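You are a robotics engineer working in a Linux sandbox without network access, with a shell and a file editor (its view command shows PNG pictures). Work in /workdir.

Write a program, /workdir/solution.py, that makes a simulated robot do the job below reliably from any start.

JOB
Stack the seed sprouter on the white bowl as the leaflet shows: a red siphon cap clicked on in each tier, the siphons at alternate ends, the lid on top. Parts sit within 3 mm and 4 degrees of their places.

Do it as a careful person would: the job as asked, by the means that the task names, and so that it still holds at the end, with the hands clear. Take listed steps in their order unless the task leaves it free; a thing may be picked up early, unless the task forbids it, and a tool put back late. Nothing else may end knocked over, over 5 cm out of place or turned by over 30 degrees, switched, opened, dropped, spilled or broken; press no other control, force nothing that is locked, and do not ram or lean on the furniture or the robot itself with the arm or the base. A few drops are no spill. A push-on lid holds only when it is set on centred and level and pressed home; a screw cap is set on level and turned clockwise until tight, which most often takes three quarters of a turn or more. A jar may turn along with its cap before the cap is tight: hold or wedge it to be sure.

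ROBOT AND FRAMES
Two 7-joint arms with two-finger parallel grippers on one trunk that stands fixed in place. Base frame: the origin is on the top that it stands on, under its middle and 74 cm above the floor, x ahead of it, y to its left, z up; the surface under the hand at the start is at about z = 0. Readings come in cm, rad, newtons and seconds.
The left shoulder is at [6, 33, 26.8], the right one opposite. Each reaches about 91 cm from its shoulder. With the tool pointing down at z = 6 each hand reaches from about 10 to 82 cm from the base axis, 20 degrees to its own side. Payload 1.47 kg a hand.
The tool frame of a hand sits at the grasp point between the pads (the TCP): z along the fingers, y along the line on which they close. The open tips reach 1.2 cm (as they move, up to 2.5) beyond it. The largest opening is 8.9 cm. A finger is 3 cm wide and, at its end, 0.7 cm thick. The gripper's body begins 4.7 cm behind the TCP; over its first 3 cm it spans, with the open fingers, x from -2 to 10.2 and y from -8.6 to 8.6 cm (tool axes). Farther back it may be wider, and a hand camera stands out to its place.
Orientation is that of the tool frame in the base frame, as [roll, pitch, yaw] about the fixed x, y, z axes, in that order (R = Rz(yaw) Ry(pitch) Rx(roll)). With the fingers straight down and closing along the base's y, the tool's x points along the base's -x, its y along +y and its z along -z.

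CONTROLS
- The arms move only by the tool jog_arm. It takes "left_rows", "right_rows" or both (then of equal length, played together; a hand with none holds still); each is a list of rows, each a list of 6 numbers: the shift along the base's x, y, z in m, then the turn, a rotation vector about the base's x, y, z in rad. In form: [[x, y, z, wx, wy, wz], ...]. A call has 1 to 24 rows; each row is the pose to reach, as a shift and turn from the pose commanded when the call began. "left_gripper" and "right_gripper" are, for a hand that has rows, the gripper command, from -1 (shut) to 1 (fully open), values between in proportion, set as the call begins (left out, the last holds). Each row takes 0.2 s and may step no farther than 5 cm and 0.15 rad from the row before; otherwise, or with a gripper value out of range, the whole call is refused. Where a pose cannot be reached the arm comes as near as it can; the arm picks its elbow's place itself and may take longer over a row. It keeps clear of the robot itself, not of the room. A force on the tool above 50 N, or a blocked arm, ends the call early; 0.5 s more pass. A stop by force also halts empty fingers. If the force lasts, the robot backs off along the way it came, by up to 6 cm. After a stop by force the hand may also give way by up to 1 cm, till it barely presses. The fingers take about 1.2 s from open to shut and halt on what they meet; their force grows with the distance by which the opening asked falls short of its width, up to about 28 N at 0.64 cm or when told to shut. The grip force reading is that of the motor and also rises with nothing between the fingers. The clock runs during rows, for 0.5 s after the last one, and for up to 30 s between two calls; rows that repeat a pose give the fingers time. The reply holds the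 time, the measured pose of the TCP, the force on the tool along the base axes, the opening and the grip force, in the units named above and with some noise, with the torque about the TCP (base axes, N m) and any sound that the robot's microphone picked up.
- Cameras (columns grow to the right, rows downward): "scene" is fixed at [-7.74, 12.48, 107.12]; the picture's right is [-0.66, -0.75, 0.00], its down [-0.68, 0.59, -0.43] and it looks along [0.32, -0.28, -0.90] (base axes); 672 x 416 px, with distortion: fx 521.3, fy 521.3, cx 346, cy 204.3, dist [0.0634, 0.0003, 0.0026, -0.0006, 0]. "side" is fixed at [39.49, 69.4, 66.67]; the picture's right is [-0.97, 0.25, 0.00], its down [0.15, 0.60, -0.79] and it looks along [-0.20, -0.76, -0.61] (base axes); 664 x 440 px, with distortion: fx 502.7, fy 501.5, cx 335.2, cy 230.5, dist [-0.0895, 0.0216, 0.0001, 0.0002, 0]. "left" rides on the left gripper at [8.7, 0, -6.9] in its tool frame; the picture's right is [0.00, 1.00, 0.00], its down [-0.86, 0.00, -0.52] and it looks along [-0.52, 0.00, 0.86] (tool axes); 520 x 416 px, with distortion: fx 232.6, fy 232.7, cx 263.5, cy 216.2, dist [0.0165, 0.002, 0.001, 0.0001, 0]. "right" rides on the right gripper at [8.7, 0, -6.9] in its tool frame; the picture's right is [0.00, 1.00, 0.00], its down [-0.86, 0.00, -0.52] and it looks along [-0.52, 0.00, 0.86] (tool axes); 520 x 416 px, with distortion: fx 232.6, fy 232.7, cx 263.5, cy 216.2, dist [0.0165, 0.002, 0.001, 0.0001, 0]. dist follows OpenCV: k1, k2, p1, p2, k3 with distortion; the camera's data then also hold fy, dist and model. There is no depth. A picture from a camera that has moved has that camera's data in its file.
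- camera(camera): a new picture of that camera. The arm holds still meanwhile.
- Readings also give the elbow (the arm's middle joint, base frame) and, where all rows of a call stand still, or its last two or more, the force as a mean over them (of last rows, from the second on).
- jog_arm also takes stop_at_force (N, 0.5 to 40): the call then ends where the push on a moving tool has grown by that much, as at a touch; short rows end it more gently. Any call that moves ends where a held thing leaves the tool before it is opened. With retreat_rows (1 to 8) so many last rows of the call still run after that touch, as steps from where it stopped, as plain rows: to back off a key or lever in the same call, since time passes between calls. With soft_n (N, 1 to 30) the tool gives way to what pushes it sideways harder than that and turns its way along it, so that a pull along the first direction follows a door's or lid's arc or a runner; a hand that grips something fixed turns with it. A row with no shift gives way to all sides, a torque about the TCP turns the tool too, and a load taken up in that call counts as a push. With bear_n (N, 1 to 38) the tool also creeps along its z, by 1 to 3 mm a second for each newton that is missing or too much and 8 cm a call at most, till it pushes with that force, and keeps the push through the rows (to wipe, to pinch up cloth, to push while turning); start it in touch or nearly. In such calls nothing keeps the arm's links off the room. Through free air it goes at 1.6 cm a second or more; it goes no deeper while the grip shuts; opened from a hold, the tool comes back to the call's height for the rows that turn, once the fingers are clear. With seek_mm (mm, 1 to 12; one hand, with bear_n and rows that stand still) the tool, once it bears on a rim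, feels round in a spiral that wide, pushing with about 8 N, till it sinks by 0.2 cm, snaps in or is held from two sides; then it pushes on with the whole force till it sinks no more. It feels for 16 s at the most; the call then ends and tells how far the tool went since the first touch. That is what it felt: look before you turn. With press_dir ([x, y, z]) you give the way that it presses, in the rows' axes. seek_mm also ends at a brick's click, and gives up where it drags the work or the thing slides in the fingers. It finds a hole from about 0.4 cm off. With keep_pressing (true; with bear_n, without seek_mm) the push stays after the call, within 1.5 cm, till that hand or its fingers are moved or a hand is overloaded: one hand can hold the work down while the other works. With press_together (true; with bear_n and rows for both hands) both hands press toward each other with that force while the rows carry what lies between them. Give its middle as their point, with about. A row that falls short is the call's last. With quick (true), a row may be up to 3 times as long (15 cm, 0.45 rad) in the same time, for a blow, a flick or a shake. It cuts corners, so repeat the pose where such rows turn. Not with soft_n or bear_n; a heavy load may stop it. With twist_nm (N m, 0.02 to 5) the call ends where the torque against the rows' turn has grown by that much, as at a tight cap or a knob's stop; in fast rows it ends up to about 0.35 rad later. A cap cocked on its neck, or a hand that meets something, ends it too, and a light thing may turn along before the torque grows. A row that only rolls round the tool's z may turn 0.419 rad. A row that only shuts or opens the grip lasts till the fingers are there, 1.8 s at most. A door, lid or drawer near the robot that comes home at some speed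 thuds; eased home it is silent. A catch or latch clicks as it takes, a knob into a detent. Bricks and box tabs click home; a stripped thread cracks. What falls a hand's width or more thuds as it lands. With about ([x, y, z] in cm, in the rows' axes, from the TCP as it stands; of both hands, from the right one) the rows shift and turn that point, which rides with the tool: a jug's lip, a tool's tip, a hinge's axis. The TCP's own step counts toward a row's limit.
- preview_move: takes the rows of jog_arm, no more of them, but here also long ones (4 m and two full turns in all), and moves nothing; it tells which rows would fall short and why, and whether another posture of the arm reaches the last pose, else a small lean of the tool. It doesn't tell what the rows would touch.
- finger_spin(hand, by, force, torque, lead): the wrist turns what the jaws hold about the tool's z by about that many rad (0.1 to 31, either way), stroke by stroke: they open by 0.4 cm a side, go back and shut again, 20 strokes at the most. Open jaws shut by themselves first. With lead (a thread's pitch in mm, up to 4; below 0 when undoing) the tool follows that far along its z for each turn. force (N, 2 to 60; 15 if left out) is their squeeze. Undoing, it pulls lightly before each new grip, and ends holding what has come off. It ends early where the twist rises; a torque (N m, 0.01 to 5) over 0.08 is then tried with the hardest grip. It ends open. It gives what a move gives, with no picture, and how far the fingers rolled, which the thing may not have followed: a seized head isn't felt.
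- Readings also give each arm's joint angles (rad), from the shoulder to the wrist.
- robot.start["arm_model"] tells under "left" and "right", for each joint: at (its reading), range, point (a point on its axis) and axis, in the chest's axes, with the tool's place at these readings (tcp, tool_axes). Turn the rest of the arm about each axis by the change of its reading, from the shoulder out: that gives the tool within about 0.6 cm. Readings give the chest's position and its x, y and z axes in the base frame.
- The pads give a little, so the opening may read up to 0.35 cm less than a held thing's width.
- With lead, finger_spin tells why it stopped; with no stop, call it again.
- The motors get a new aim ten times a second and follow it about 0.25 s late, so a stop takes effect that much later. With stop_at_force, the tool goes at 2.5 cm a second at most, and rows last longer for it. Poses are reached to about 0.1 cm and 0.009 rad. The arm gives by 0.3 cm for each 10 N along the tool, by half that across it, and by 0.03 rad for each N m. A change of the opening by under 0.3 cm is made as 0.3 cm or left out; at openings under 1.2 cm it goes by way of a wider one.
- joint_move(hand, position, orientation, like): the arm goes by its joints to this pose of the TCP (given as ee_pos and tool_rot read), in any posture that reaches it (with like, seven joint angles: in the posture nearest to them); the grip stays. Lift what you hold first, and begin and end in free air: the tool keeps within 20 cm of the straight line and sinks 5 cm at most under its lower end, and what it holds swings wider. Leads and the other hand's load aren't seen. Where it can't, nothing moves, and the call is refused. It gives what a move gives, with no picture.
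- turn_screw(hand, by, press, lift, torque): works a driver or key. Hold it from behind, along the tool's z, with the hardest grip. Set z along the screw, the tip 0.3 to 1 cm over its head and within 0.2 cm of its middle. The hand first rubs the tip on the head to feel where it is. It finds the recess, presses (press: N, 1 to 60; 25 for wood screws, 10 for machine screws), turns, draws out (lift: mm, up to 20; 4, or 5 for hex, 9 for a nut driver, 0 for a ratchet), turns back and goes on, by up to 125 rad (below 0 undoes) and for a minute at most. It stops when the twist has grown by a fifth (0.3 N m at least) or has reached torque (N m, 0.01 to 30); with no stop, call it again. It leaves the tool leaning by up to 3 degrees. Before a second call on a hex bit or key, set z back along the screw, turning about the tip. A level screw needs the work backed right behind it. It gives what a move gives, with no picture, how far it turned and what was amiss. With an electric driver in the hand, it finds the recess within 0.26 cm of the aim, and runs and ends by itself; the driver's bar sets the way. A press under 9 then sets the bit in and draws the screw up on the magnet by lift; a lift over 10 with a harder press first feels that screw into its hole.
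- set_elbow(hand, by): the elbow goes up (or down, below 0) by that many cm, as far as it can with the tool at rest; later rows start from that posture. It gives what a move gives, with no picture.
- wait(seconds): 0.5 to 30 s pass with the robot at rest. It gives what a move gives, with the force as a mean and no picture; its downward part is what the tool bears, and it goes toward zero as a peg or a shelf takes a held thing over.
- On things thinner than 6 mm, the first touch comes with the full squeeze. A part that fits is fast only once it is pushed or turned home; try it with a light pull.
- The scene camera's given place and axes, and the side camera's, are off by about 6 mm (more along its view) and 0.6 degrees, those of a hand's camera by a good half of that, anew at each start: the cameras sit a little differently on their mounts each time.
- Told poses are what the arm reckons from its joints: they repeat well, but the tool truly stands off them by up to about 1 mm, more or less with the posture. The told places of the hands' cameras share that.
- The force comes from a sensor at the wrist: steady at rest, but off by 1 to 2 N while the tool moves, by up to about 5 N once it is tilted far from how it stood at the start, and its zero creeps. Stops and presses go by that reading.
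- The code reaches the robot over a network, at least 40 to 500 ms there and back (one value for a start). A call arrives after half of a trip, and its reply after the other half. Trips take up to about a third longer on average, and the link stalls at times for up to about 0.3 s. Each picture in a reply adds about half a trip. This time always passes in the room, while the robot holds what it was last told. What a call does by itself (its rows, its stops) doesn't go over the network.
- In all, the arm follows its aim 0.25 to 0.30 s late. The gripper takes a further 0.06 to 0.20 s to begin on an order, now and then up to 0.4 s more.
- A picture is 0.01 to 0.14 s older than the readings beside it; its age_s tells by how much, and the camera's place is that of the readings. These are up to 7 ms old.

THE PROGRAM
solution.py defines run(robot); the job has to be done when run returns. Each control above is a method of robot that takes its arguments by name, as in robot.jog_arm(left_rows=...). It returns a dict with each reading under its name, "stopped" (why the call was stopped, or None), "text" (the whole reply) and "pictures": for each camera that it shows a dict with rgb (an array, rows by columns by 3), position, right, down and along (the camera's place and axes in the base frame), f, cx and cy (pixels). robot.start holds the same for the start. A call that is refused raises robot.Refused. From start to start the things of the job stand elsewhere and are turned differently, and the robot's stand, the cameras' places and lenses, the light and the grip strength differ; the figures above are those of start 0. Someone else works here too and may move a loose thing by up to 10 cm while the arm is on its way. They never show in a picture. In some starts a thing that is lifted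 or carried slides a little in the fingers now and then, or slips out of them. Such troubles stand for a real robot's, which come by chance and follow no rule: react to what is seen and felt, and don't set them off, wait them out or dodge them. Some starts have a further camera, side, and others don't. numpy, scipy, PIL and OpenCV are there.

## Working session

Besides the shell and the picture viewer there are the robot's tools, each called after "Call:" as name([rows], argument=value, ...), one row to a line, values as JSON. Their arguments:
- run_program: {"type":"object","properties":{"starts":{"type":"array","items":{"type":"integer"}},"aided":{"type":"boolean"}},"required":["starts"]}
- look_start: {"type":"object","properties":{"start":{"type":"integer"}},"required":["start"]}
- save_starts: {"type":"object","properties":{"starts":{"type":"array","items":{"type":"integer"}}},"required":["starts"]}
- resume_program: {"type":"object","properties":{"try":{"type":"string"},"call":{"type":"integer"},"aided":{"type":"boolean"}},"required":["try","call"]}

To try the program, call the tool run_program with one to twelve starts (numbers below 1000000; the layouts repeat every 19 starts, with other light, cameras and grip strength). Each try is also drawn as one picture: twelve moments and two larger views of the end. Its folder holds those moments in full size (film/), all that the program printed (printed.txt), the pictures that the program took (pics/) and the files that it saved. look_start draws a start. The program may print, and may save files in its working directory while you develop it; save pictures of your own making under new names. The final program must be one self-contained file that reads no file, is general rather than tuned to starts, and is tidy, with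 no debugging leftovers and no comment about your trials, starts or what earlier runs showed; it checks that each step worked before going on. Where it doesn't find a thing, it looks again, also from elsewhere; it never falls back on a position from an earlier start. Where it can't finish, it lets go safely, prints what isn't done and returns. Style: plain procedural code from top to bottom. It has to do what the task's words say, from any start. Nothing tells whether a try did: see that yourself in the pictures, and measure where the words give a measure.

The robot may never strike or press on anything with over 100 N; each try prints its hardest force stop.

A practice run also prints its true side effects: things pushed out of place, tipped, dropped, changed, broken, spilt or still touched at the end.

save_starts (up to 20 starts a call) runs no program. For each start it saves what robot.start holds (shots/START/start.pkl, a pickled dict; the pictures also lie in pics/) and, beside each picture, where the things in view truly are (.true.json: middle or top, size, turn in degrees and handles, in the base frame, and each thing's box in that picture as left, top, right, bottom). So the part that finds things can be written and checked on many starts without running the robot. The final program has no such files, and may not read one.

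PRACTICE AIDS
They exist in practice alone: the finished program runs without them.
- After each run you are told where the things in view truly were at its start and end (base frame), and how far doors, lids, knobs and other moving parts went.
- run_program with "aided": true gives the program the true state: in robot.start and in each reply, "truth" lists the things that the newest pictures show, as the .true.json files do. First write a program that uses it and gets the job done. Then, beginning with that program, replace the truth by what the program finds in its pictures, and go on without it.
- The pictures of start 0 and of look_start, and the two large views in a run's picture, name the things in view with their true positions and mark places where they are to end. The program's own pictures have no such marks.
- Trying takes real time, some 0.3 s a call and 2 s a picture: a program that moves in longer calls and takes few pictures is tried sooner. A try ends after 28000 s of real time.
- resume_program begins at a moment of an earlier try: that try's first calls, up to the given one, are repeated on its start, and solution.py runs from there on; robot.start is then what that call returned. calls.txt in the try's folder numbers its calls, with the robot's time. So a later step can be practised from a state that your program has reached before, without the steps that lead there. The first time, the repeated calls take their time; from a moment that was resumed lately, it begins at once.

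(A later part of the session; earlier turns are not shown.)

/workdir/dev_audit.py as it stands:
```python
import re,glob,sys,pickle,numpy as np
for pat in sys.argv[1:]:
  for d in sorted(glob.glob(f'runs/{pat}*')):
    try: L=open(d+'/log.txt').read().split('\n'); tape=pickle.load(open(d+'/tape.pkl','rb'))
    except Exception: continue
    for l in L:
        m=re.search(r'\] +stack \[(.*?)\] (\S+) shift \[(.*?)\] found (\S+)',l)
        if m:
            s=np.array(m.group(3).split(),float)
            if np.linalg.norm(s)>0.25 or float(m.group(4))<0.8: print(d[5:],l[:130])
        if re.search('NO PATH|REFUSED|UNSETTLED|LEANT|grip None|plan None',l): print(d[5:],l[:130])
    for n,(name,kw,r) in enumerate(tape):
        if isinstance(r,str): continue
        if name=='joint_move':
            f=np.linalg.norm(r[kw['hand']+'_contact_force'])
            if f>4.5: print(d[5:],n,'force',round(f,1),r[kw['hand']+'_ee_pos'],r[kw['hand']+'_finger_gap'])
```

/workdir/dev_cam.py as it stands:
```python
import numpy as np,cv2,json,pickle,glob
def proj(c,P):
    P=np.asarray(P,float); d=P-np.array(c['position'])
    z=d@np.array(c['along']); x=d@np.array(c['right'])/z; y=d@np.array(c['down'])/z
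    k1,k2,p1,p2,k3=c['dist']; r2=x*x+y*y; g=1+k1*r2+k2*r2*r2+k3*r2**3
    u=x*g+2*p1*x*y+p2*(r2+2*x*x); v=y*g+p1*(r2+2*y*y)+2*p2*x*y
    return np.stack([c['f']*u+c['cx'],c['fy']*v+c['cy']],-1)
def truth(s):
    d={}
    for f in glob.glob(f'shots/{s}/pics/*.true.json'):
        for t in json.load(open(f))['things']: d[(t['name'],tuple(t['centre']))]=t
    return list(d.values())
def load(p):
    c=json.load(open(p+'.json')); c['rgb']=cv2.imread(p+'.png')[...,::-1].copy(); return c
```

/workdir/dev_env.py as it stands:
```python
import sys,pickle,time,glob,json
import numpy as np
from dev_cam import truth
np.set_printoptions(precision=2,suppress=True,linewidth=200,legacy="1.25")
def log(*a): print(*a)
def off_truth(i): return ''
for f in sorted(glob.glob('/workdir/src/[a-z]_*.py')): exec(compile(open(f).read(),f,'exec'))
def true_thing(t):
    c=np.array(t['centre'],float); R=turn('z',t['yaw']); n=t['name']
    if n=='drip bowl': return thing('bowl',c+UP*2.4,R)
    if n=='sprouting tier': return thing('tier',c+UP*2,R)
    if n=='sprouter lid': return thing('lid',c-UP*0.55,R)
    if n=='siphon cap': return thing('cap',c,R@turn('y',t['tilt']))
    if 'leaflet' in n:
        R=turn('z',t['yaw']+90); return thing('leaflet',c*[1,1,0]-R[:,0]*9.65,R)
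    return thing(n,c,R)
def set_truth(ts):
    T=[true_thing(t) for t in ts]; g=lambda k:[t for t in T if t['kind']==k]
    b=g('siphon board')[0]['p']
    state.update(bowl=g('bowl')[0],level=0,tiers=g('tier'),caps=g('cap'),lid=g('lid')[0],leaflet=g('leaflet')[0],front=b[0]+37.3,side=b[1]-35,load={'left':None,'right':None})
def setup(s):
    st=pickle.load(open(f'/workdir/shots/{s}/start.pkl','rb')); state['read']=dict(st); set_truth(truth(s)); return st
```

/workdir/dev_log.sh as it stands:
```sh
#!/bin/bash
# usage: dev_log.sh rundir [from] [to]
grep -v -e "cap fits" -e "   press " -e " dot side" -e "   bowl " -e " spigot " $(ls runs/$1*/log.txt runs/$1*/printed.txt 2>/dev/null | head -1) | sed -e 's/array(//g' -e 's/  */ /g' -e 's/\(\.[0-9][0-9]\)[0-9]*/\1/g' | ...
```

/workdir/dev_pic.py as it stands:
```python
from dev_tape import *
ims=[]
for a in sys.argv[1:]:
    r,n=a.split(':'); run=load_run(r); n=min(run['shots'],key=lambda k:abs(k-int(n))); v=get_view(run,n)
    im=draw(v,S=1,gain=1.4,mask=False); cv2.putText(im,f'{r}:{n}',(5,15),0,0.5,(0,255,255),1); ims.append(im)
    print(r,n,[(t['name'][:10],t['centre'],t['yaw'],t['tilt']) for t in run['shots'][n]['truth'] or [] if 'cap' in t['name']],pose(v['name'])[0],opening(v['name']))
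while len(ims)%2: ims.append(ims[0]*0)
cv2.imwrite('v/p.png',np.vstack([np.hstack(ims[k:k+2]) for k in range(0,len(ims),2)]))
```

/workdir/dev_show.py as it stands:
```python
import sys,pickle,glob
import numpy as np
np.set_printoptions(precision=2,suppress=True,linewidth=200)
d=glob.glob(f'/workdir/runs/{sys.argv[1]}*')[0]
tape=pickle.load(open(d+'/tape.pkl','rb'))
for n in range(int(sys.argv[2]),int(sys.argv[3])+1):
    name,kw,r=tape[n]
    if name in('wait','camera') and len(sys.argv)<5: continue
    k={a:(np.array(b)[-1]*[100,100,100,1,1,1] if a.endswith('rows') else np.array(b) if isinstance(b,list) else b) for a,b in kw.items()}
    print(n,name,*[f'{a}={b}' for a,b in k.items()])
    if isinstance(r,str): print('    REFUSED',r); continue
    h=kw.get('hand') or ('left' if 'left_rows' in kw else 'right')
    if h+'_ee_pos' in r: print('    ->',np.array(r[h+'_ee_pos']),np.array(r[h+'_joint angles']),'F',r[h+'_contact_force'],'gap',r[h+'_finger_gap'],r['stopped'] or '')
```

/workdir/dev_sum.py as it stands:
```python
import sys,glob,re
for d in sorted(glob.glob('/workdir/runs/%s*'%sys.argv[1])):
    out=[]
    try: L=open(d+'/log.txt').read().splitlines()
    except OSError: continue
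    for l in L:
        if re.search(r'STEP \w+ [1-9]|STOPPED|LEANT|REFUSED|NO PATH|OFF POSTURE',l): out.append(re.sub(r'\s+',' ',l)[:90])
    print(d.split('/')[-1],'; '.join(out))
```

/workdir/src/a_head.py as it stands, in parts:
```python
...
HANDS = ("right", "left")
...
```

Call:
run_program(starts=[5023,5024,5025,5026,5027,5029,5030,5031,5032,5033,5034,5047])

```text
start 5023: the program ran to its end; ended at 725 s after 499 calls; force stops 0; side effects: none; picture: runs/044_start5023/film.png
truly, at the start (base frame, cm): drip bowl middle [34.5, -4.8, 2.4], turned -89.0 degrees; sprouting tier middle [38.2, 12.4, 2.9], turned 25.0 degrees; sprouting tier middle [32.4, 31.3, 2.9], turned 33.0 degrees; sprouting tier middle [39.9, -22.4, 2.9], turned 2.0 degrees; sprouter lid middle [40.7, -44.1, 2.1], turned -36.0 degrees; siphon cap middle [29.0, -17.5, 1.7], turned 67.0 degrees; siphon cap middle [27.9, -29.3, 2.0], turned -88.0 degrees; siphon cap middle [21.7, -36.1, 0.9], turned 56.0 degrees; siphon board middle [37.1, -29.0, 0.5], turned -88.0 degrees; sprouter leaflet middle [62.7, 0.7, 13.3], turned -90.0 degrees; tray board middle [34.9, 20.0, 0.5], turned -86.0 degrees
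truly, at the end (base frame, cm): drip bowl middle [34.5, -4.8, 2.4], turned -88.0 degrees; sprouting tier middle [34.5, -4.7, 9.6], turned 92.0 degrees; sprouting tier middle [34.5, -4.8, 13.0], turned -88.0 degrees; sprouting tier middle [34.6, -4.7, 6.2], turned -88.0 degrees; sprouter lid middle [34.5, -4.8, 15.9], turned 92.0 degrees; siphon cap middle [34.7, -9.5, 6.1], turned 2.0 degrees; siphon cap middle [34.4, 0.1, 9.5], turned -31.0 degrees; siphon cap middle [34.6, -9.6, 12.9], turned -28.0 degrees; siphon board middle [37.1, -29.0, 0.5], turned -88.0 degrees; tray board middle [34.9, 20.0, 0.5], turned -86.0 degrees
The sprouter is stacked.
cpu 17.3

start 5024: the program ran to its end; ended at 946 s after 655 calls; force stops 0; side effects: none; picture: runs/044_start5024/film.png
truly, at the start (base frame, cm): drip bowl middle [26.4, 11.2, 2.4], turned -37.0 degrees; sprouting tier middle [26.9, 28.0, 2.9], turned 0.0 degrees; sprouting tier middle [30.4, 46.3, 2.9], turned -162.0 degrees; sprouting tier middle [30.0, -7.1, 2.9], turned 0.0 degrees; sprouter lid middle [29.6, -23.4, 2.4], turned -55.0 degrees; siphon cap middle [19.3, -1.8, 1.8], turned 57.0 degrees; siphon cap middle [17.8, -13.7, 2.0], turned -90.0 degrees; siphon cap middle [10.7, -23.7, 0.9], turned 44.0 degrees; sprouter leaflet middle [51.0, 11.7, 13.3], turned -92.0 degrees; siphon board middle [27.0, -13.7, 0.5], turned -90.0 degrees; tray board middle [26.9, 34.6, 0.5], turned -90.0 degrees
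truly, at the end (base frame, cm): drip bowl middle [26.4, 11.2, 2.4], turned -37.0 degrees; sprouting tier middle [26.5, 11.0, 9.6], turned 144.0 degrees; sprouting tier middle [26.5, 11.0, 13.0], turned -37.0 degrees; sprouting tier middle [26.5, 11.1, 6.2], turned -36.0 degrees; sprouter lid middle [26.4, 11.1, 15.9], turned -37.0 degrees; siphon cap middle [30.3, 8.3, 6.1], turned -69.0 degrees; siphon cap middle [22.6, 13.9, 9.5], turned -118.0 degrees; siphon cap middle [30.3, 8.2, 12.9], turned -143.0 degrees; tray board middle [26.9, 34.6, 0.5], turned -90.0 degrees; sprouter leaflet middle [51.0, 11.7, 13.3], turned -92.0 degrees; siphon board middle [27.0, -13.7, 0.5], turned -90.0 degrees
The sprouter is stacked.
cpu 22.8

start 5025: the program ran to its end; ended at 809 s after 539 calls; force stops 0; side effects: none; picture: runs/044_start5025/film.png
truly, at the start (base frame, cm): drip bowl middle [33.0, -4.8, 2.4], turned -54.0 degrees; sprouting tier middle [36.6, 12.5, 2.9], turned -2.0 degrees; sprouting tier middle [45.4, 27.3, 2.9], turned 72.0 degrees; sprouting tier middle [39.9, -22.8, 2.9], turned 0.0 degrees; sprouter lid middle [37.8, -40.4, 2.4], turned -156.0 degrees; siphon cap middle [29.7, -20.1, 1.8], turned -38.0 degrees; siphon cap middle [30.0, -28.4, 1.8], turned 63.0 degrees; siphon cap middle [19.0, -36.2, 0.9], turned -165.0 degrees; siphon board middle [36.9, -29.4, 0.5], turned -90.0 degrees; tray board middle [36.8, 19.1, 0.5], turned -92.0 degrees; sprouter leaflet middle [61.3, -8.2, 13.3], turned -88.0 degrees
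truly, at the end (base frame, cm): drip bowl middle [33.0, -4.8, 2.4], turned -54.0 degrees; sprouting tier middle [33.1, -4.9, 9.6], turned 126.0 degrees; sprouting tier middle [33.1, -4.9, 13.0], turned -54.0 degrees; sprouting tier middle [33.1, -4.8, 6.2], turned -54.0 degrees; sprouter lid middle [33.1, -4.8, 15.9], turned -54.0 degrees; siphon cap middle [35.9, -8.7, 6.1], turned 39.0 degrees; siphon cap middle [30.3, -1.0, 9.5], turned -65.0 degrees; siphon cap middle [36.0, -8.8, 12.9], turned -42.0 degrees; siphon board middle [36.9, -29.4, 0.5], turned -90.0 degrees; tray board middle [36.8, 19.1, 0.5], turned -92.0 degrees
The sprouter is stacked.
cpu 20.8

start 5026: the program ran to its end; ended at 906 s after 611 calls; force stops 0; side effects: none; picture: runs/044_start5026/film.png
truly, at the start (base frame, cm): drip bowl middle [23.8, 5.0, 2.4], turned 103.0 degrees; sprouting tier middle [28.6, 21.7, 2.9], turned 4.0 degrees; sprouting tier middle [27.6, 34.8, 2.9], turned 4.0 degrees; sprouting tier middle [30.0, -12.6, 2.9], turned -2.0 degrees; sprouter lid middle [32.1, -32.4, 2.3], turned 163.0 degrees; siphon cap middle [17.7, -12.8, 2.0], turned -92.0 degrees; siphon cap middle [18.1, -20.7, 1.8], turned -111.0 degrees; siphon cap middle [10.4, -23.3, 0.9], turned -70.0 degrees; sprouter leaflet middle [51.4, 7.0, 13.3], turned -87.0 degrees; tray board middle [28.1, 28.3, 0.5], turned -86.0 degrees; siphon board middle [26.7, -19.1, 0.5], turned -92.0 degrees
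truly, at the end (base frame, cm): drip bowl middle [23.8, 5.0, 2.4], turned 103.0 degrees; sprouting tier middle [23.7, 5.1, 9.6], turned -79.0 degrees; sprouting tier middle [23.7, 5.1, 13.0], turned 100.0 degrees; sprouting tier middle [23.7, 5.1, 6.2], turned 102.0 degrees; sprouter lid middle [23.6, 5.0, 15.9], turned -80.0 degrees; siphon cap middle [22.8, 9.8, 6.1], turned 167.0 degrees; siphon cap middle [24.6, 0.4, 9.5], turned -32.0 degrees; siphon cap middle [22.8, 9.8, 12.9], turned 15.0 degrees; tray board middle [28.1, 28.3, 0.5], turned -86.0 degrees; siphon board middle [26.7, -19.1, 0.5], turned -92.0 degrees; sprouter leaflet middle [51.4, 7.0, 13.3], turned -87.0 degrees
The sprouter is stacked.
cpu 21.5

start 5027: the program ran to its end; ended at 867 s after 653 calls; force stops 0; side effects: none; picture: runs/044_start5027/film.png
truly, at the start (base frame, cm): drip bowl middle [25.6, 9.7, 2.4], turned -99.0 degrees; sprouting tier middle [27.2, 27.0, 2.9], turned -5.0 degrees; sprouting tier middle [27.7, 44.7, 2.9], turned -77.0 degrees; sprouting tier middle [31.1, -7.7, 2.9], turned -1.0 degrees; sprouter lid middle [32.0, -24.8, 2.4], turned 12.0 degrees; siphon cap middle [21.0, -6.4, 1.8], turned 60.0 degrees; siphon cap middle [18.8, -14.1, 2.0], turned -91.0 degrees; siphon cap middle [10.9, -21.4, 0.9], turned -134.0 degrees; sprouter leaflet middle [49.7, 21.4, 13.3], turned -90.0 degrees; siphon board middle [28.0, -14.3, 0.5], turned -91.0 degrees; tray board middle [27.8, 33.5, 0.5], turned -95.0 degrees
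truly, at the end (base frame, cm): drip bowl middle [25.6, 9.7, 2.4], turned -98.0 degrees; sprouting tier middle [25.6, 9.7, 9.6], turned 82.0 degrees; sprouting tier middle [25.6, 9.7, 13.0], turned -98.0 degrees; sprouting tier middle [25.6, 9.6, 6.2], turned -98.0 degrees; sprouter lid middle [25.6, 9.7, 15.9], turned 81.0 degrees; siphon cap middle [24.9, 4.9, 6.1], turned -126.0 degrees; siphon cap middle [26.3, 14.5, 9.5], turned -10.0 degrees; siphon cap middle [24.9, 5.0, 12.9], turned -36.0 degrees; sprouter leaflet middle [49.7, 21.4, 13.3], turned -90.0 degrees; tray board middle [27.8, 33.5, 0.5], turned -95.0 degrees; siphon board middle [28.0, -14.3, 0.5], turned -91.0 degrees
The sprouter is stacked.
cpu 23.9

start 5029: the program ran to its end; ended at 700 s after 497 calls; force stops 0; side effects: none; picture: runs/044_start5029/film.png
truly, at the start (base frame, cm): drip bowl middle [35.5, 3.7, 2.4], turned 23.0 degrees; sprouting tier middle [39.7, 21.6, 2.9], turned 11.0 degrees; sprouting tier middle [36.2, 37.7, 2.9], turned 126.0 degrees; sprouting tier middle [41.8, -13.5, 2.9], turned -170.0 degrees; sprouter lid middle [42.1, -28.8, 2.4], turned -86.0 degrees; siphon cap middle [27.7, -13.4, 2.0], turned -90.0 degrees; siphon cap middle [30.7, -21.8, 1.8], turned -136.0 degrees; siphon cap middle [20.9, -25.8, 0.9], turned 70.0 degrees; siphon board middle [36.9, -19.4, 0.5], turned -90.0 degrees; sprouter leaflet middle [62.4, 0.6, 13.3], turned -87.0 degrees; tray board middle [38.5, 28.1, 0.5], turned -79.0 degrees
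truly, at the end (base frame, cm): drip bowl middle [35.6, 3.7, 2.4], turned 23.0 degrees; sprouting tier middle [35.7, 3.7, 9.6], turned -157.0 degrees; sprouting tier middle [35.6, 3.8, 13.0], turned 23.0 degrees; sprouting tier middle [35.6, 3.7, 6.2], turned 23.0 degrees; sprouter lid middle [35.5, 3.8, 15.9], turned 23.0 degrees; siphon cap middle [40.0, 5.6, 6.1], turned -32.0 degrees; siphon cap middle [31.3, 1.9, 9.5], turned 176.0 degrees; siphon cap middle [40.0, 5.7, 12.9], turned -166.0 degrees; tray board middle [38.5, 28.1, 0.5], turned -79.0 degrees; siphon board middle [36.9, -19.4, 0.5], turned -90.0 degrees
The sprouter is stacked.
cpu 18.3

start 5030: the program ran to its end; ended at 836 s after 561 calls; force stops 0; side effects: none; picture: runs/044_start5030/film.png
truly, at the start (base frame, cm): drip bowl middle [27.2, -4.8, 2.4], turned 41.0 degrees; sprouting tier middle [33.1, 12.8, 2.9], turned -3.0 degrees; sprouting tier middle [31.9, 30.9, 2.9], turned 8.0 degrees; sprouting tier middle [36.6, -23.0, 2.9], turned 94.0 degrees; sprouter lid middle [39.6, -42.8, 2.3], turned 134.0 degrees; siphon cap middle [25.2, -24.3, 1.8], turned -7.0 degrees; siphon cap middle [22.7, -29.4, 2.0], turned -90.0 degrees; siphon cap middle [24.2, -37.5, 1.8], turned 52.0 degrees; sprouter leaflet middle [56.0, -4.6, 13.3], turned -90.0 degrees; tray board middle [33.5, 19.3, 0.5], turned -93.0 degrees; siphon board middle [31.9, -29.4, 0.5], turned -90.0 degrees
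truly, at the end (base frame, cm): drip bowl middle [27.2, -4.8, 2.4], turned 41.0 degrees; sprouting tier middle [27.1, -4.8, 9.6], turned -139.0 degrees; sprouting tier middle [27.1, -4.8, 13.0], turned 41.0 degrees; sprouting tier middle [27.1, -4.9, 6.2], turned 41.0 degrees; sprouter lid middle [27.2, -4.8, 15.9], turned -140.0 degrees; siphon cap middle [30.8, -1.7, 6.1], turned 67.0 degrees; siphon cap middle [23.5, -8.0, 9.5], turned -128.0 degrees; siphon cap middle [30.8, -1.7, 12.9], turned 26.0 degrees; siphon board middle [31.9, -29.4, 0.5], turned -90.0 degrees; tray board middle [33.5, 19.3, 0.5], turned -93.0 degrees; sprouter leaflet middle [56.0, -4.6, 13.3], turned -90.0 degrees
The sprouter is stacked.
cpu 19.8

start 5031: the program ran to its end; ended at 1076 s after 660 calls; force stops 0; side effects: none; picture: runs/044_start5031/film.png
truly, at the start (base frame, cm): drip bowl middle [29.4, 4.6, 2.4], turned -94.0 degrees; sprouting tier middle [27.5, 20.8, 2.9], turned -177.0 degrees; sprouting tier middle [27.9, 41.4, 2.9], turned 46.0 degrees; sprouting tier middle [34.1, -13.7, 2.9], turned -7.0 degrees; sprouter lid middle [34.5, -29.4, 2.4], turned -30.0 degrees; siphon cap middle [23.0, -7.8, 1.8], turned -33.0 degrees; siphon cap middle [22.9, -15.8, 1.8], turned -128.0 degrees; siphon cap middle [17.0, -21.2, 0.9], turned -83.0 degrees; sprouter leaflet middle [57.8, 3.6, 13.3], turned -89.0 degrees; siphon board middle [30.4, -19.9, 0.5], turned -97.0 degrees; tray board middle [29.9, 31.1, 0.5], turned -89.0 degrees
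truly, at the end (base frame, cm): drip bowl middle [29.4, 4.6, 2.4], turned -94.0 degrees; sprouting tier middle [29.6, 4.6, 9.6], turned 86.0 degrees; sprouting tier middle [29.5, 4.5, 13.0], turned -94.0 degrees; sprouting tier middle [29.5, 4.6, 6.2], turned -94.0 degrees; sprouter lid middle [29.4, 4.6, 15.9], turned 86.0 degrees; siphon cap middle [29.2, -0.2, 6.1], turned 4.0 degrees; siphon cap middle [29.9, 9.4, 9.5], turned -6.0 degrees; siphon cap middle [29.2, -0.3, 12.9], turned -171.0 degrees; tray board middle [29.9, 31.1, 0.5], turned -89.0 degrees; siphon board middle [30.4, -19.9, 0.5], turned -97.0 degrees
The sprouter is stacked.
cpu 28.0

start 5032: the program ran to its end; ended at 652 s after 479 calls; force stops 0; side effects: none; picture: runs/044_start5032/film.png
truly, at the start (base frame, cm): drip bowl middle [35.8, -2.3, 2.4], turned -109.0 degrees; sprouting tier middle [39.3, 16.0, 2.9], turned -1.0 degrees; sprouting tier middle [41.8, 34.0, 2.9], turned 63.0 degrees; sprouting tier middle [41.0, -20.0, 2.9], turned -2.0 degrees; sprouter lid middle [42.7, -37.4, 2.4], turned -151.0 degrees; siphon cap middle [29.0, -14.1, 1.8], turned -174.0 degrees; siphon cap middle [28.6, -26.2, 2.0], turned -92.0 degrees; siphon cap middle [28.5, -30.2, 1.8], turned -5.0 degrees; sprouter leaflet middle [61.9, -0.8, 13.3], turned -90.0 degrees; tray board middle [39.4, 22.6, 0.5], turned -91.0 degrees; siphon board middle [37.8, -26.5, 0.5], turned -92.0 degrees
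truly, at the end (base frame, cm): drip bowl middle [35.8, -2.3, 2.4], turned -109.0 degrees; sprouting tier middle [35.7, -2.2, 9.6], turned 71.0 degrees; sprouting tier middle [35.7, -2.2, 13.0], turned -109.0 degrees; sprouting tier middle [35.7, -2.3, 6.2], turned -109.0 degrees; sprouter lid middle [35.7, -2.2, 15.9], turned -109.0 degrees; siphon cap middle [34.2, -6.8, 6.1], turned 125.0 degrees; siphon cap middle [37.2, 2.3, 9.5], turned -74.0 degrees; siphon cap middle [34.1, -6.7, 12.9], turned -137.0 degrees; siphon board middle [37.8, -26.5, 0.5], turned -92.0 degrees; tray board middle [39.4, 22.6, 0.5], turned -91.0 degrees
The sprouter is stacked.
cpu 17.0

start 5033: the program ran to its end; ended at 709 s after 503 calls; force stops 0; side effects: none; picture: runs/044_start5033/film.png
truly, at the start (base frame, cm): drip bowl middle [34.1, 2.1, 2.4], turned -145.0 degrees; sprouting tier middle [32.4, 21.4, 2.9], turned 160.0 degrees; sprouting tier middle [38.2, 36.2, 2.9], turned -11.0 degrees; sprouting tier middle [35.2, -16.6, 2.9], turned 0.0 degrees; sprouter lid middle [35.7, -32.5, 2.4], turned 146.0 degrees; siphon cap middle [23.2, -11.9, 1.8], turned 41.0 degrees; siphon cap middle [23.0, -23.3, 2.0], turned -90.0 degrees; siphon cap middle [15.0, -27.2, 0.9], turned -174.0 degrees; sprouter leaflet middle [57.5, 4.8, 13.3], turned -90.0 degrees; tray board middle [32.5, 25.8, 0.5], turned -97.0 degrees; siphon board middle [32.2, -23.3, 0.5], turned -90.0 degrees
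truly, at the end (base frame, cm): drip bowl middle [34.1, 2.1, 2.4], turned -145.0 degrees; sprouting tier middle [34.2, 2.0, 9.6], turned 35.0 degrees; sprouting tier middle [34.1, 2.0, 13.0], turned -145.0 degrees; sprouting tier middle [34.1, 2.0, 6.2], turned -145.0 degrees; sprouter lid middle [34.1, 2.0, 15.9], turned -145.0 degrees; siphon cap middle [30.2, -0.7, 6.1], turned 86.0 degrees; siphon cap middle [38.1, 4.8, 9.5], turned -32.0 degrees; siphon cap middle [30.1, -0.7, 12.9], turned -169.0 degrees; tray board middle [32.5, 25.8, 0.5], turned -97.0 degrees; siphon board middle [32.2, -23.3, 0.5], turned -90.0 degrees
The sprouter is stacked.
cpu 20.4

start 5034: the program ran to its end; ended at 873 s after 628 calls; force stops 0; side effects: none; picture: runs/044_start5034/film.png
truly, at the start (base frame, cm): drip bowl middle [24.8, 7.6, 2.4], turned 94.0 degrees; sprouting tier middle [27.0, 24.6, 2.9], turned -11.0 degrees; sprouting tier middle [29.5, 37.5, 2.9], turned -11.0 degrees; sprouting tier middle [29.9, -12.8, 2.9], turned 0.0 degrees; sprouter lid middle [29.9, -26.0, 2.4], turned 0.0 degrees; siphon cap middle [17.9, -10.3, 1.8], turned -173.0 degrees; siphon cap middle [17.7, -19.4, 2.0], turned -90.0 degrees; siphon cap middle [11.4, -21.1, 0.9], turned -89.0 degrees; sprouter leaflet middle [52.6, 9.9, 13.3], turned -90.0 degrees; tray board middle [28.3, 31.0, 0.5], turned -101.0 degrees; siphon board middle [26.9, -19.4, 0.5], turned -90.0 degrees
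truly, at the end (base frame, cm): drip bowl middle [24.8, 7.6, 2.4], turned 94.0 degrees; sprouting tier middle [24.9, 7.6, 9.6], turned -87.0 degrees; sprouting tier middle [24.9, 7.6, 13.0], turned 93.0 degrees; sprouting tier middle [24.9, 7.5, 6.2], turned 93.0 degrees; sprouter lid middle [24.8, 7.5, 15.9], turned 93.0 degrees; siphon cap middle [24.6, 12.3, 6.1], turned 121.0 degrees; siphon cap middle [25.2, 2.8, 9.5], turned -160.0 degrees; siphon cap middle [24.6, 12.4, 12.9], turned 9.0 degrees; tray board middle [28.3, 31.0, 0.5], turned -101.0 degrees; siphon board middle [26.9, -19.4, 0.5], turned -90.0 degrees; sprouter leaflet middle [52.6, 9.9, 13.3], turned -90.0 degrees
The sprouter is stacked.
cpu 20.8

start 5047: the program ran to its end; ended at 683 s after 481 calls; force stops 0; side effects: none; picture: runs/044_start5047/film.png
truly, at the start (base frame, cm): drip bowl middle [32.6, 0.1, 2.4], turned 150.0 degrees; sprouting tier middle [35.0, 16.1, 2.9], turned -3.0 degrees; sprouting tier middle [39.1, 31.6, 2.9], turned -92.0 degrees; sprouting tier middle [35.2, -16.0, 2.9], turned 173.0 degrees; sprouter lid middle [34.9, -31.0, 2.4], turned 0.0 degrees; siphon cap middle [22.7, -18.4, 2.0], turned -90.0 degrees; siphon cap middle [22.7, -24.4, 2.0], turned -90.0 degrees; siphon cap middle [19.0, -27.5, 1.2], turned -170.0 degrees; sprouter leaflet middle [56.4, 0.1, 13.3], turned -90.0 degrees; siphon board middle [31.9, -24.4, 0.5], turned -90.0 degrees; tray board middle [35.4, 22.7, 0.5], turned -93.0 degrees
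truly, at the end (base frame, cm): drip bowl middle [32.6, 0.1, 2.4], turned 150.0 degrees; sprouting tier middle [32.7, 0.2, 9.6], turned -30.0 degrees; sprouting tier middle [32.6, 0.2, 13.0], turned 150.0 degrees; sprouting tier middle [32.7, 0.1, 6.2], turned 150.0 degrees; sprouter lid middle [32.6, 0.3, 15.9], turned -30.0 degrees; siphon cap middle [28.5, 2.5, 6.1], turned 17.0 degrees; siphon cap middle [36.9, -2.2, 9.5], turned -81.0 degrees; siphon cap middle [28.5, 2.6, 12.9], turned 176.0 degrees; siphon board middle [31.9, -24.4, 0.5], turned -90.0 degrees; tray board middle [35.4, 22.7, 0.5], turned -93.0 degrees
The sprouter is stacked.
cpu 16.8
```

```bash
cd /workdir; W=150 ./dev_log.sh 044_start5026 | grep " stack \|pull\|in hand \[\|bowl \[\|STEP\|nest" | grep -v "cap in hand\|survey" | cut -c1-130; python dev_audit.py 044; python dev_sum.py 044 | cut -c1-200
```

```text
[0 0s] STEP get_ready 0 level 0
[70 96s] STEP stack_tier 0 level 0
[95 139s] stack [23.7 5. 4.79] 102.66 shift [-0.07 -0.04 -0.01] found 1.0 0.04 tilt 0.05 
[101 146s] in hand [1.98 4.81 0.35] shift [-0.03 -0.05 -0.09] turn [ 0.21 0.46 -0.14] found 0.89 0.08 
[106 153s] nest 0.14 [0.08, 0.02, -0.01]
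[109 156s] pull 0.0 [ 0.02 -0.05 0.11] [ 0.3 -0.1 0.3]
[117 166s] on stack tier [-0.04 -0.03 -0.01] yaw -0.34 tilt 0.23 found 0.98 0.03 
[117 166s] STEP fit_siphon 0 level 1
[152 216s] stack [23.79 5.04 8.16] 102.32 shift [ 0.05 0.07 -0.02] found 0.95 0.02 tilt 0.04 
[171 240s] stack [23.77 5.02 8.16] 102.4 shift [-0.02 -0.02 -0. ] found 0.91 0.02 tilt 0.04 
[190 269s] stack [23.8 5.08 8.21] 102.42 shift [0.04 0.06 0.05] found 0.95 0.02 tilt 0.02 
[190 269s] STEP stack_tier 0 level 1
[216 312s] stack [23.71 4.98 8.16] 102.33 shift [-0.09 -0.09 -0.04] found 1.0 0.04 tilt 0.01 
[222 318s] in hand [2. 4.75 0.38] shift [ 0.01 -0.11 -0.1 ] turn [ 0.08 0.84 -0.2 ] found 0.85 0.09 
[227 326s] nest 0.2 [0.07, 0.04, -0.01]
[230 329s] pull -0.33 [0.03 0.01 0.18] [ 0.2 -0.3 -0.5]
[238 339s] on stack tier [0.04 0.12 0. ] yaw -0.39 tilt 0.28 found 0.97 0.03 
[238 339s] STEP fit_siphon 0 level 2
[335 486s] stack [23.82 5.04 11.56] -78.15 shift [-0.02 0.07 -0.01] found 1.0 0.02 tilt 0.03 
[354 511s] stack [23.84 5.06 11.56] -78.17 shift [ 0.02 0.02 -0. ] found 1.0 0.02 tilt 0.05 
[375 542s] stack [23.87 5.02 11.56] -77.75 shift [ 0.03 -0.04 -0. ] found 0.98 0.02 tilt 0.04 
[375 542s] STEP stack_tier 0 level 2
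[399 587s] stack [23.88 5.02 11.57] -77.71 shift [0.01 0. 0.01] found 1.0 0.04 tilt 0.04 
[405 594s] in hand [ 2.01 -4.83 0.44] shift [-0.04 0.03 0.01] turn [0.02 0.12 0.01] found 1.0 0.07 
[408 599s] nest 0.0 [0.02, 0.04, -0.03]
[411 602s] pull -0.37 [-0.12 0.07 0.04] [ 0.1 -0.7 0.8]
[418 611s] on stack tier [ 0.04 0.19 -0.05] yaw 0.12 tilt 0.28 found 0.96 0.03 
[418 611s] STEP fit_siphon 0 level 3
[521 779s] stack [23.68 5.07 14.94] 102.29 shift [-0. 0.05 0.02] found 1.0 0.02 tilt 0.03 
[539 803s] stack [23.67 5.19 14.97] 102.36 shift [-0.01 0.11 0.03] found 1.0 0.02 tilt 0.02 
[561 836s] stack [23.71 5.16 14.96] 102.36 shift [ 0.04 -0.03 -0.01] found 0.97 0.02 tilt 0.04 
[561 836s] STEP close_lid 0 level 3
[586 871s] stack [23.65 5.2 14.99] 102.34 shift [-0.05 0.04 0.03] found 0.95 0.03 tilt 0.02 
[592 879s] in hand [-0.1 0. 2.85] shift [-0.12 0. -0. ] turn [-0.05 0.26 -0.02] found 0.92 0.04 
[596 886s] nest 0.08 [0.04, 0.03, 0.02]
[598 888s] pull -0.33 [ 0.02 -0.19 0.1 ] [ 0.3 -0.3 -0.9]
[604 895s] on stack lid [-0.19 0.08 -0.02] yaw -2.09 tilt 0.04 found 1.0 0.03 
044_start5024 [418 593s]    stack [26.33 11.14 11.6 ] 144.0 shift [-0.06 -0.02  0.03] found 0.79 0.03 tilt 0.01 
044_start5030 [56 84s] REFUSED right [-0.01 -0.7   0.    1.7   0.01  2.   -0.01] [ 0.69 -0.24  0.07  2.65 -0.63  0.97  2.23]
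044_start5047 [369 529s] REFUSED left [ 1.51  0.5  -0.34  2.01 -0.92  0.64 -1.14] [ 1.41  1.18 -0.23  0.82 -0.41  1.77  2.35]
044_start5023 [287 410s] STOPPED joint_move stopped (left hand): the held thing left the tool; the comma; [301 430s] STEP stack_tier 1 level 2; [317 457s] STOPPED jog_arm stopped in row 4 (left hand):
044_start5024 [400 564s] STOPPED joint_move stopped (left hand): the held thing left the tool; the comma; [433 612s] STEP stack_tier 1 level 2
044_start5025 [84 128s] STEP stack_tier 1 level 0
044_start5026 
044_start5027 
044_start5029 
044_start5030 [56 84s] REFUSED right [-0.01 -0.7 0. 1.7 0.01 2. -0.01] [ 0.69 -0.24 0.07 2.65 -0.63 0.97; [162 245s] STEP fit_siphon 1 level 1; [330 483s] STOPPED joint_move stopped (left hand): the h
044_start5031 [474 770s] STEP fit_siphon 1 level 3
044_start5032 
044_start5033 
044_start5034 
044_start5047 [167 241s] STOPPED jog_arm stopped in row 5 (left hand): the held thing left the tool; the; [185 264s] STEP stack_tier 1 level 1; [369 529s] REFUSED left [ 1.51 0.5 -0.34 2.01 -0.92 0.64
```

```bash
cd /workdir; python dev_show.py 044_start5026 592 603; cat > /tmp/t.py <<'E'
from dev_env import *
tape=pickle.load(open('runs/044_start5026/tape.pkl','rb'))
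for n in range(592,602):
    r=tape[n][2]
    for h in HANDS:
        if h+'_tool_rot' in r and abs(r[h+'_ee_pos'][2]-54)>2: print(n,h,r[h+'_ee_pos'],np.degrees(r[h+'_tool_rot']),r[h+'_ft_torque'])
E
PYTHONPATH=.:$PYTHONPATH python /tmp/t.py; grep -h "on stack lid" runs/04[34]*/log.txt | cut -c1-90
```

```text
593 jog_arm right_rows=[-0.06 -0.04 -2.2  -0.   -0.01 -0.  ]
    -> [23.53  5.17 19.42] [ 1.08 -0.12  0.06  2.28  0.    0.99 -2.22] F [0.5, -0.1, -0.6] gap 2.35 
594 jog_arm right_rows=[ 0.01  0.01  0.02  0.01 -0.   -0.  ]
    -> [23.54  5.18 19.44] [ 1.08 -0.13  0.06  2.29  0.    0.97 -2.22] F [0.0, -0.4, -0.8] gap 2.35 
595 jog_arm right_rows=[ 0.   -0.   -0.   -0.01  0.   -0.  ]
    -> [23.54  5.2  19.43] [ 1.08 -0.12  0.06  2.28  0.    0.99 -2.21] F [0.6, -0.2, -0.7] gap 2.35 
596 jog_arm right_rows=[ 0.   -0.02 -1.69  0.01 -0.    0.01] stop_at_force=3.5
    -> [23.54  5.21 18.22] [ 1.08 -0.11  0.06  2.3  -0.    0.95 -2.22] F [0.6, -0.8, -0.3] gap 2.35 stopped in row 14 (right hand): the force on the tool changed by as much as was asked; the commanded pose now lies on the row's line, as far along as the tool got
597 jog_arm right_rows=[ 0.04 -0.19  0.    0.01  0.    0.  ]
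    -> [23.59  4.96 18.2 ] [ 1.08 -0.12  0.06  2.32  0.    0.94 -2.23] F [1.0, 0.3, -0.9] gap 2.35 
598 jog_arm right_rows=[-0.01  0.06  0.02 -0.01  0.   -0.  ]
    -> [23.56  4.99 18.24] [ 1.08 -0.12  0.06  2.31  0.01  0.95 -2.23] F [0.3, -0.3, -0.9] gap 2.35 
599 jog_arm right_rows=[0. 0. 0. 0. 0. 0.] right_gripper=-0.2471910112359551
    -> [23.56  5.   18.24] [ 1.08 -0.12  0.06  2.31  0.01  0.95 -2.23] F [0.2, -0.3, -0.6] gap 3.27 
600 jog_arm right_rows=[0.  0.  3.5 0.  0.  0. ]
    -> [23.56  5.02 21.77] [ 1.07 -0.16  0.06  2.24  0.01  1.05 -2.23] F [0.2, -0.5, -0.6] gap 3.27 
601 joint_move hand=right position=[27.    3.27 22.92] like=[ 0.78 -0.08 -0.    2.17  0.55  1.25 -2.07] orientation=[ 3.14 -0.54  2.62]
    -> [27.    3.29 22.96] [ 0.92 -0.08 -0.13  2.17  0.54  1.25 -2.06] F [0.1, 0.0, 0.0] gap 3.27 
602 jog_arm right_rows=[0. 0. 0. 0. 0. 0.] right_gripper=1.0
    -> [27.01  3.29 22.98] [ 0.92 -0.08 -0.13  2.17  0.55  1.25 -2.07] F [0.0, -0.2, 0.1] gap 8.88 
593 right [23.53, 5.17, 19.42] [-179.62    0.23 -167.48] [0.01, 0.09, -0.03]
594 right [23.54, 5.18, 19.44] [ 179.68    0.46 -167.48] [0.04, 0.01, -0.03]
595 right [23.54, 5.2, 19.43] [-179.62    0.23 -167.99] [0.03, 0.09, -0.02]
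596 right [23.54, 5.21, 18.22] [-179.62    0.34 -167.42] [0.04, 0.03, 0.02]
597 right [23.59, 4.96, 18.2] [ 179.68    0.57 -167.36] [0.1, 0.0, 0.0]
598 right [23.56, 4.99, 18.24] [ 179.91    0.11 -167.3 ] [0.03, 0.02, -0.02]
599 right [23.56, 5.0, 18.24] [ 179.91    0.11 -167.3 ] [0.04, 0.04, -0.03]
600 right [23.56, 5.02, 21.77] [ 179.91    0.11 -167.3 ] [0.07, 0.02, -0.03]
601 right [27.0, 3.29, 22.96] [-179.91  -30.77  150.  ] [0.0, 0.0, -0.05]
[672 1026s]   on stack lid [-0.14  0.01 -0.04] yaw -0.69 tilt 1.19 found 0.91 0.04 
[510 785s]   on stack lid [-0.03 -0.25 -0.01] yaw -0.09 tilt 0.43 found 1.0 0.04 
[554 822s]   on stack lid [ 0.02 -0.06  0.03] yaw 0.61 tilt 0.4 found 0.89 0.04 
[608 822s]   on stack lid [-0.4   0.51 -0.18] yaw -4.57 tilt 0.05 found 0.06 0.54 
[669 904s]   on stack lid [-0.06  0.09 -0.01] yaw 0.47 tilt 0.37 found 0.82 0.05 
[549 773s]   on stack lid [-0.09 -0.03 -0.03] yaw 0.02 tilt 0.2 found 1.0 0.04 
[539 737s]   on stack lid [ 0.02 -0.15 -0.  ] yaw -0.45 tilt 0.47 found 0.99 0.04 
[693 1005s]   on stack lid [-0.04  0.08  0.01] yaw -0.0 tilt 0.55 found 0.83 0.04 
[480 680s]   on stack lid [ 0.16  0.02 -0.  ] yaw -0.72 tilt 0.85 found 0.86 0.04 
[496 749s]   on stack lid [-0.13  0.12  0.02] yaw -0.13 tilt 0.64 found 0.98 0.04 
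[484 672s]   on stack lid [ 0.04 -0.12 -0.05] yaw 0.38 tilt 0.69 found 0.92 0.04 
[533 850s]   on stack lid [ 0.02 -0.07  0.01] yaw -0.33 tilt 0.63 found 0.94 0.04 
[478 680s]   on stack lid [ 0.11 -0.07  0.02] yaw -0.05 tilt 0.47 found 0.89 0.04 
[497 720s]   on stack lid [ 0.28 -0.14 -0.11] yaw -0.38 tilt 0.4 found 1.0 0.04 
[652 940s]   on stack lid [-0.19  0.07  0.  ] yaw -0.23 tilt 0.09 found 0.96 0.04 
[537 805s]   on stack lid [-0.09  0.07 -0.03] yaw 0.04 tilt 0.33 found 0.99 0.03 
[604 895s]   on stack lid [-0.19  0.08 -0.02] yaw -2.09 tilt 0.04 found 1.0 0.03 
[645 856s]   on stack lid [ 0.04 -0.02 -0.02] yaw -0.22 tilt 0.14 found 0.87 0.05 
[491 691s]   on stack lid [-0.12  0.03  0.02] yaw 0.0 tilt 0.36 found 0.96 0.04 
[559 830s]   on stack lid [-0.   -0.04 -0.12] yaw -0.05 tilt 0.9 found 0.9 0.04 
[654 1066s]   on stack lid [-0.11 -0.15 -0.01] yaw -0.11 tilt 0.76 found 0.96 0.04 
[477 647s]   on stack lid [ 0.01  0.03 -0.02] yaw -0.31 tilt 0.38 found 1.0 0.04 
[498 703s]   on stack lid [ 0.03 -0.02 -0.02] yaw -0.0 tilt 0.39 found 0.89 0.04 
[619 862s]   on stack lid [-0.25  0.06  0.02] yaw -0.29 tilt 1.0 found 0.85 0.05 
[476 676s]   on stack lid [ 0.07 -0.06  0.01] yaw 0.4 tilt 0.16 found 0.89 0.04 
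```

```bash
cd /workdir; W=170 ./dev_log.sh 044_start5026 561 610; python dev_pic.py 044_start5026:586 044_start5026:592 044_start5026:604
```

```text
[561 836s] stack [23.71 5.16 14.96] 102.36 shift [ 0.04 -0.03 -0.01] found 0.97 0.02 tilt 0.04 
[561 836s] cap in tier [ 4.88 -0.01 -1.8 ] 2.24
[561 836s] STEP close_lid 0 level 3
[568 843s] lid [ 31.69 -33.24 1.57] 168.54 tilt 7.98 shift [-0.71 -0.74 -0.23] found 1.0 0.03 
[568 843s] grip ('right', 0.58, [-0. , -0. , 2.85]), [-0.07, -0.58, -0.06, 2.92, 0.14, 0.82, -1.58]))
[573 849s] lid [ 31.67 -33.27 1.59] 168.39 tilt 8.66 shift [-0.02 -0.03 0.01] found 1.0 0.04 
[578 860s] lowered [-0. -0.02 0.01] [ 0.3 -0.1 -0.2]
[579 862s] shut 2.35 [ 0.4 -0.2 -0.4] [ 0.02 -0. 2.86]
[586 871s] stack [23.65 5.2 14.99] 102.34 shift [-0.05 0.04 0.03] found 0.95 0.03 tilt 0.02 
[592 879s] in hand [-0.1 0. 2.85] shift [-0.12 0. -0. ] turn [-0.05 0.26 -0.02] found 0.92 0.04 
[596 886s] lowered [-0. 0.03 0.48] [ 0.6 -0.8 -0.3]
[596 886s] nest 0.08 [0.04, 0.03, 0.02]
[598 888s] pull -0.33 [ 0.02 -0.19 0.1 ] [ 0.3 -0.3 -0.9]
[604 895s] on stack lid [-0.19 0.08 -0.02] yaw -2.09 tilt 0.04 found 1.0 0.03 
[604 895s] lid off plumb [-0.08 -0.01 0. ]
044_start5026 586 [] [30.29  6.57 29.04] 2.35
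044_start5026 592 [] [23.6   5.22 21.64] 2.35
044_start5026 604 [] [27.01  3.29 22.98] 8.88
```

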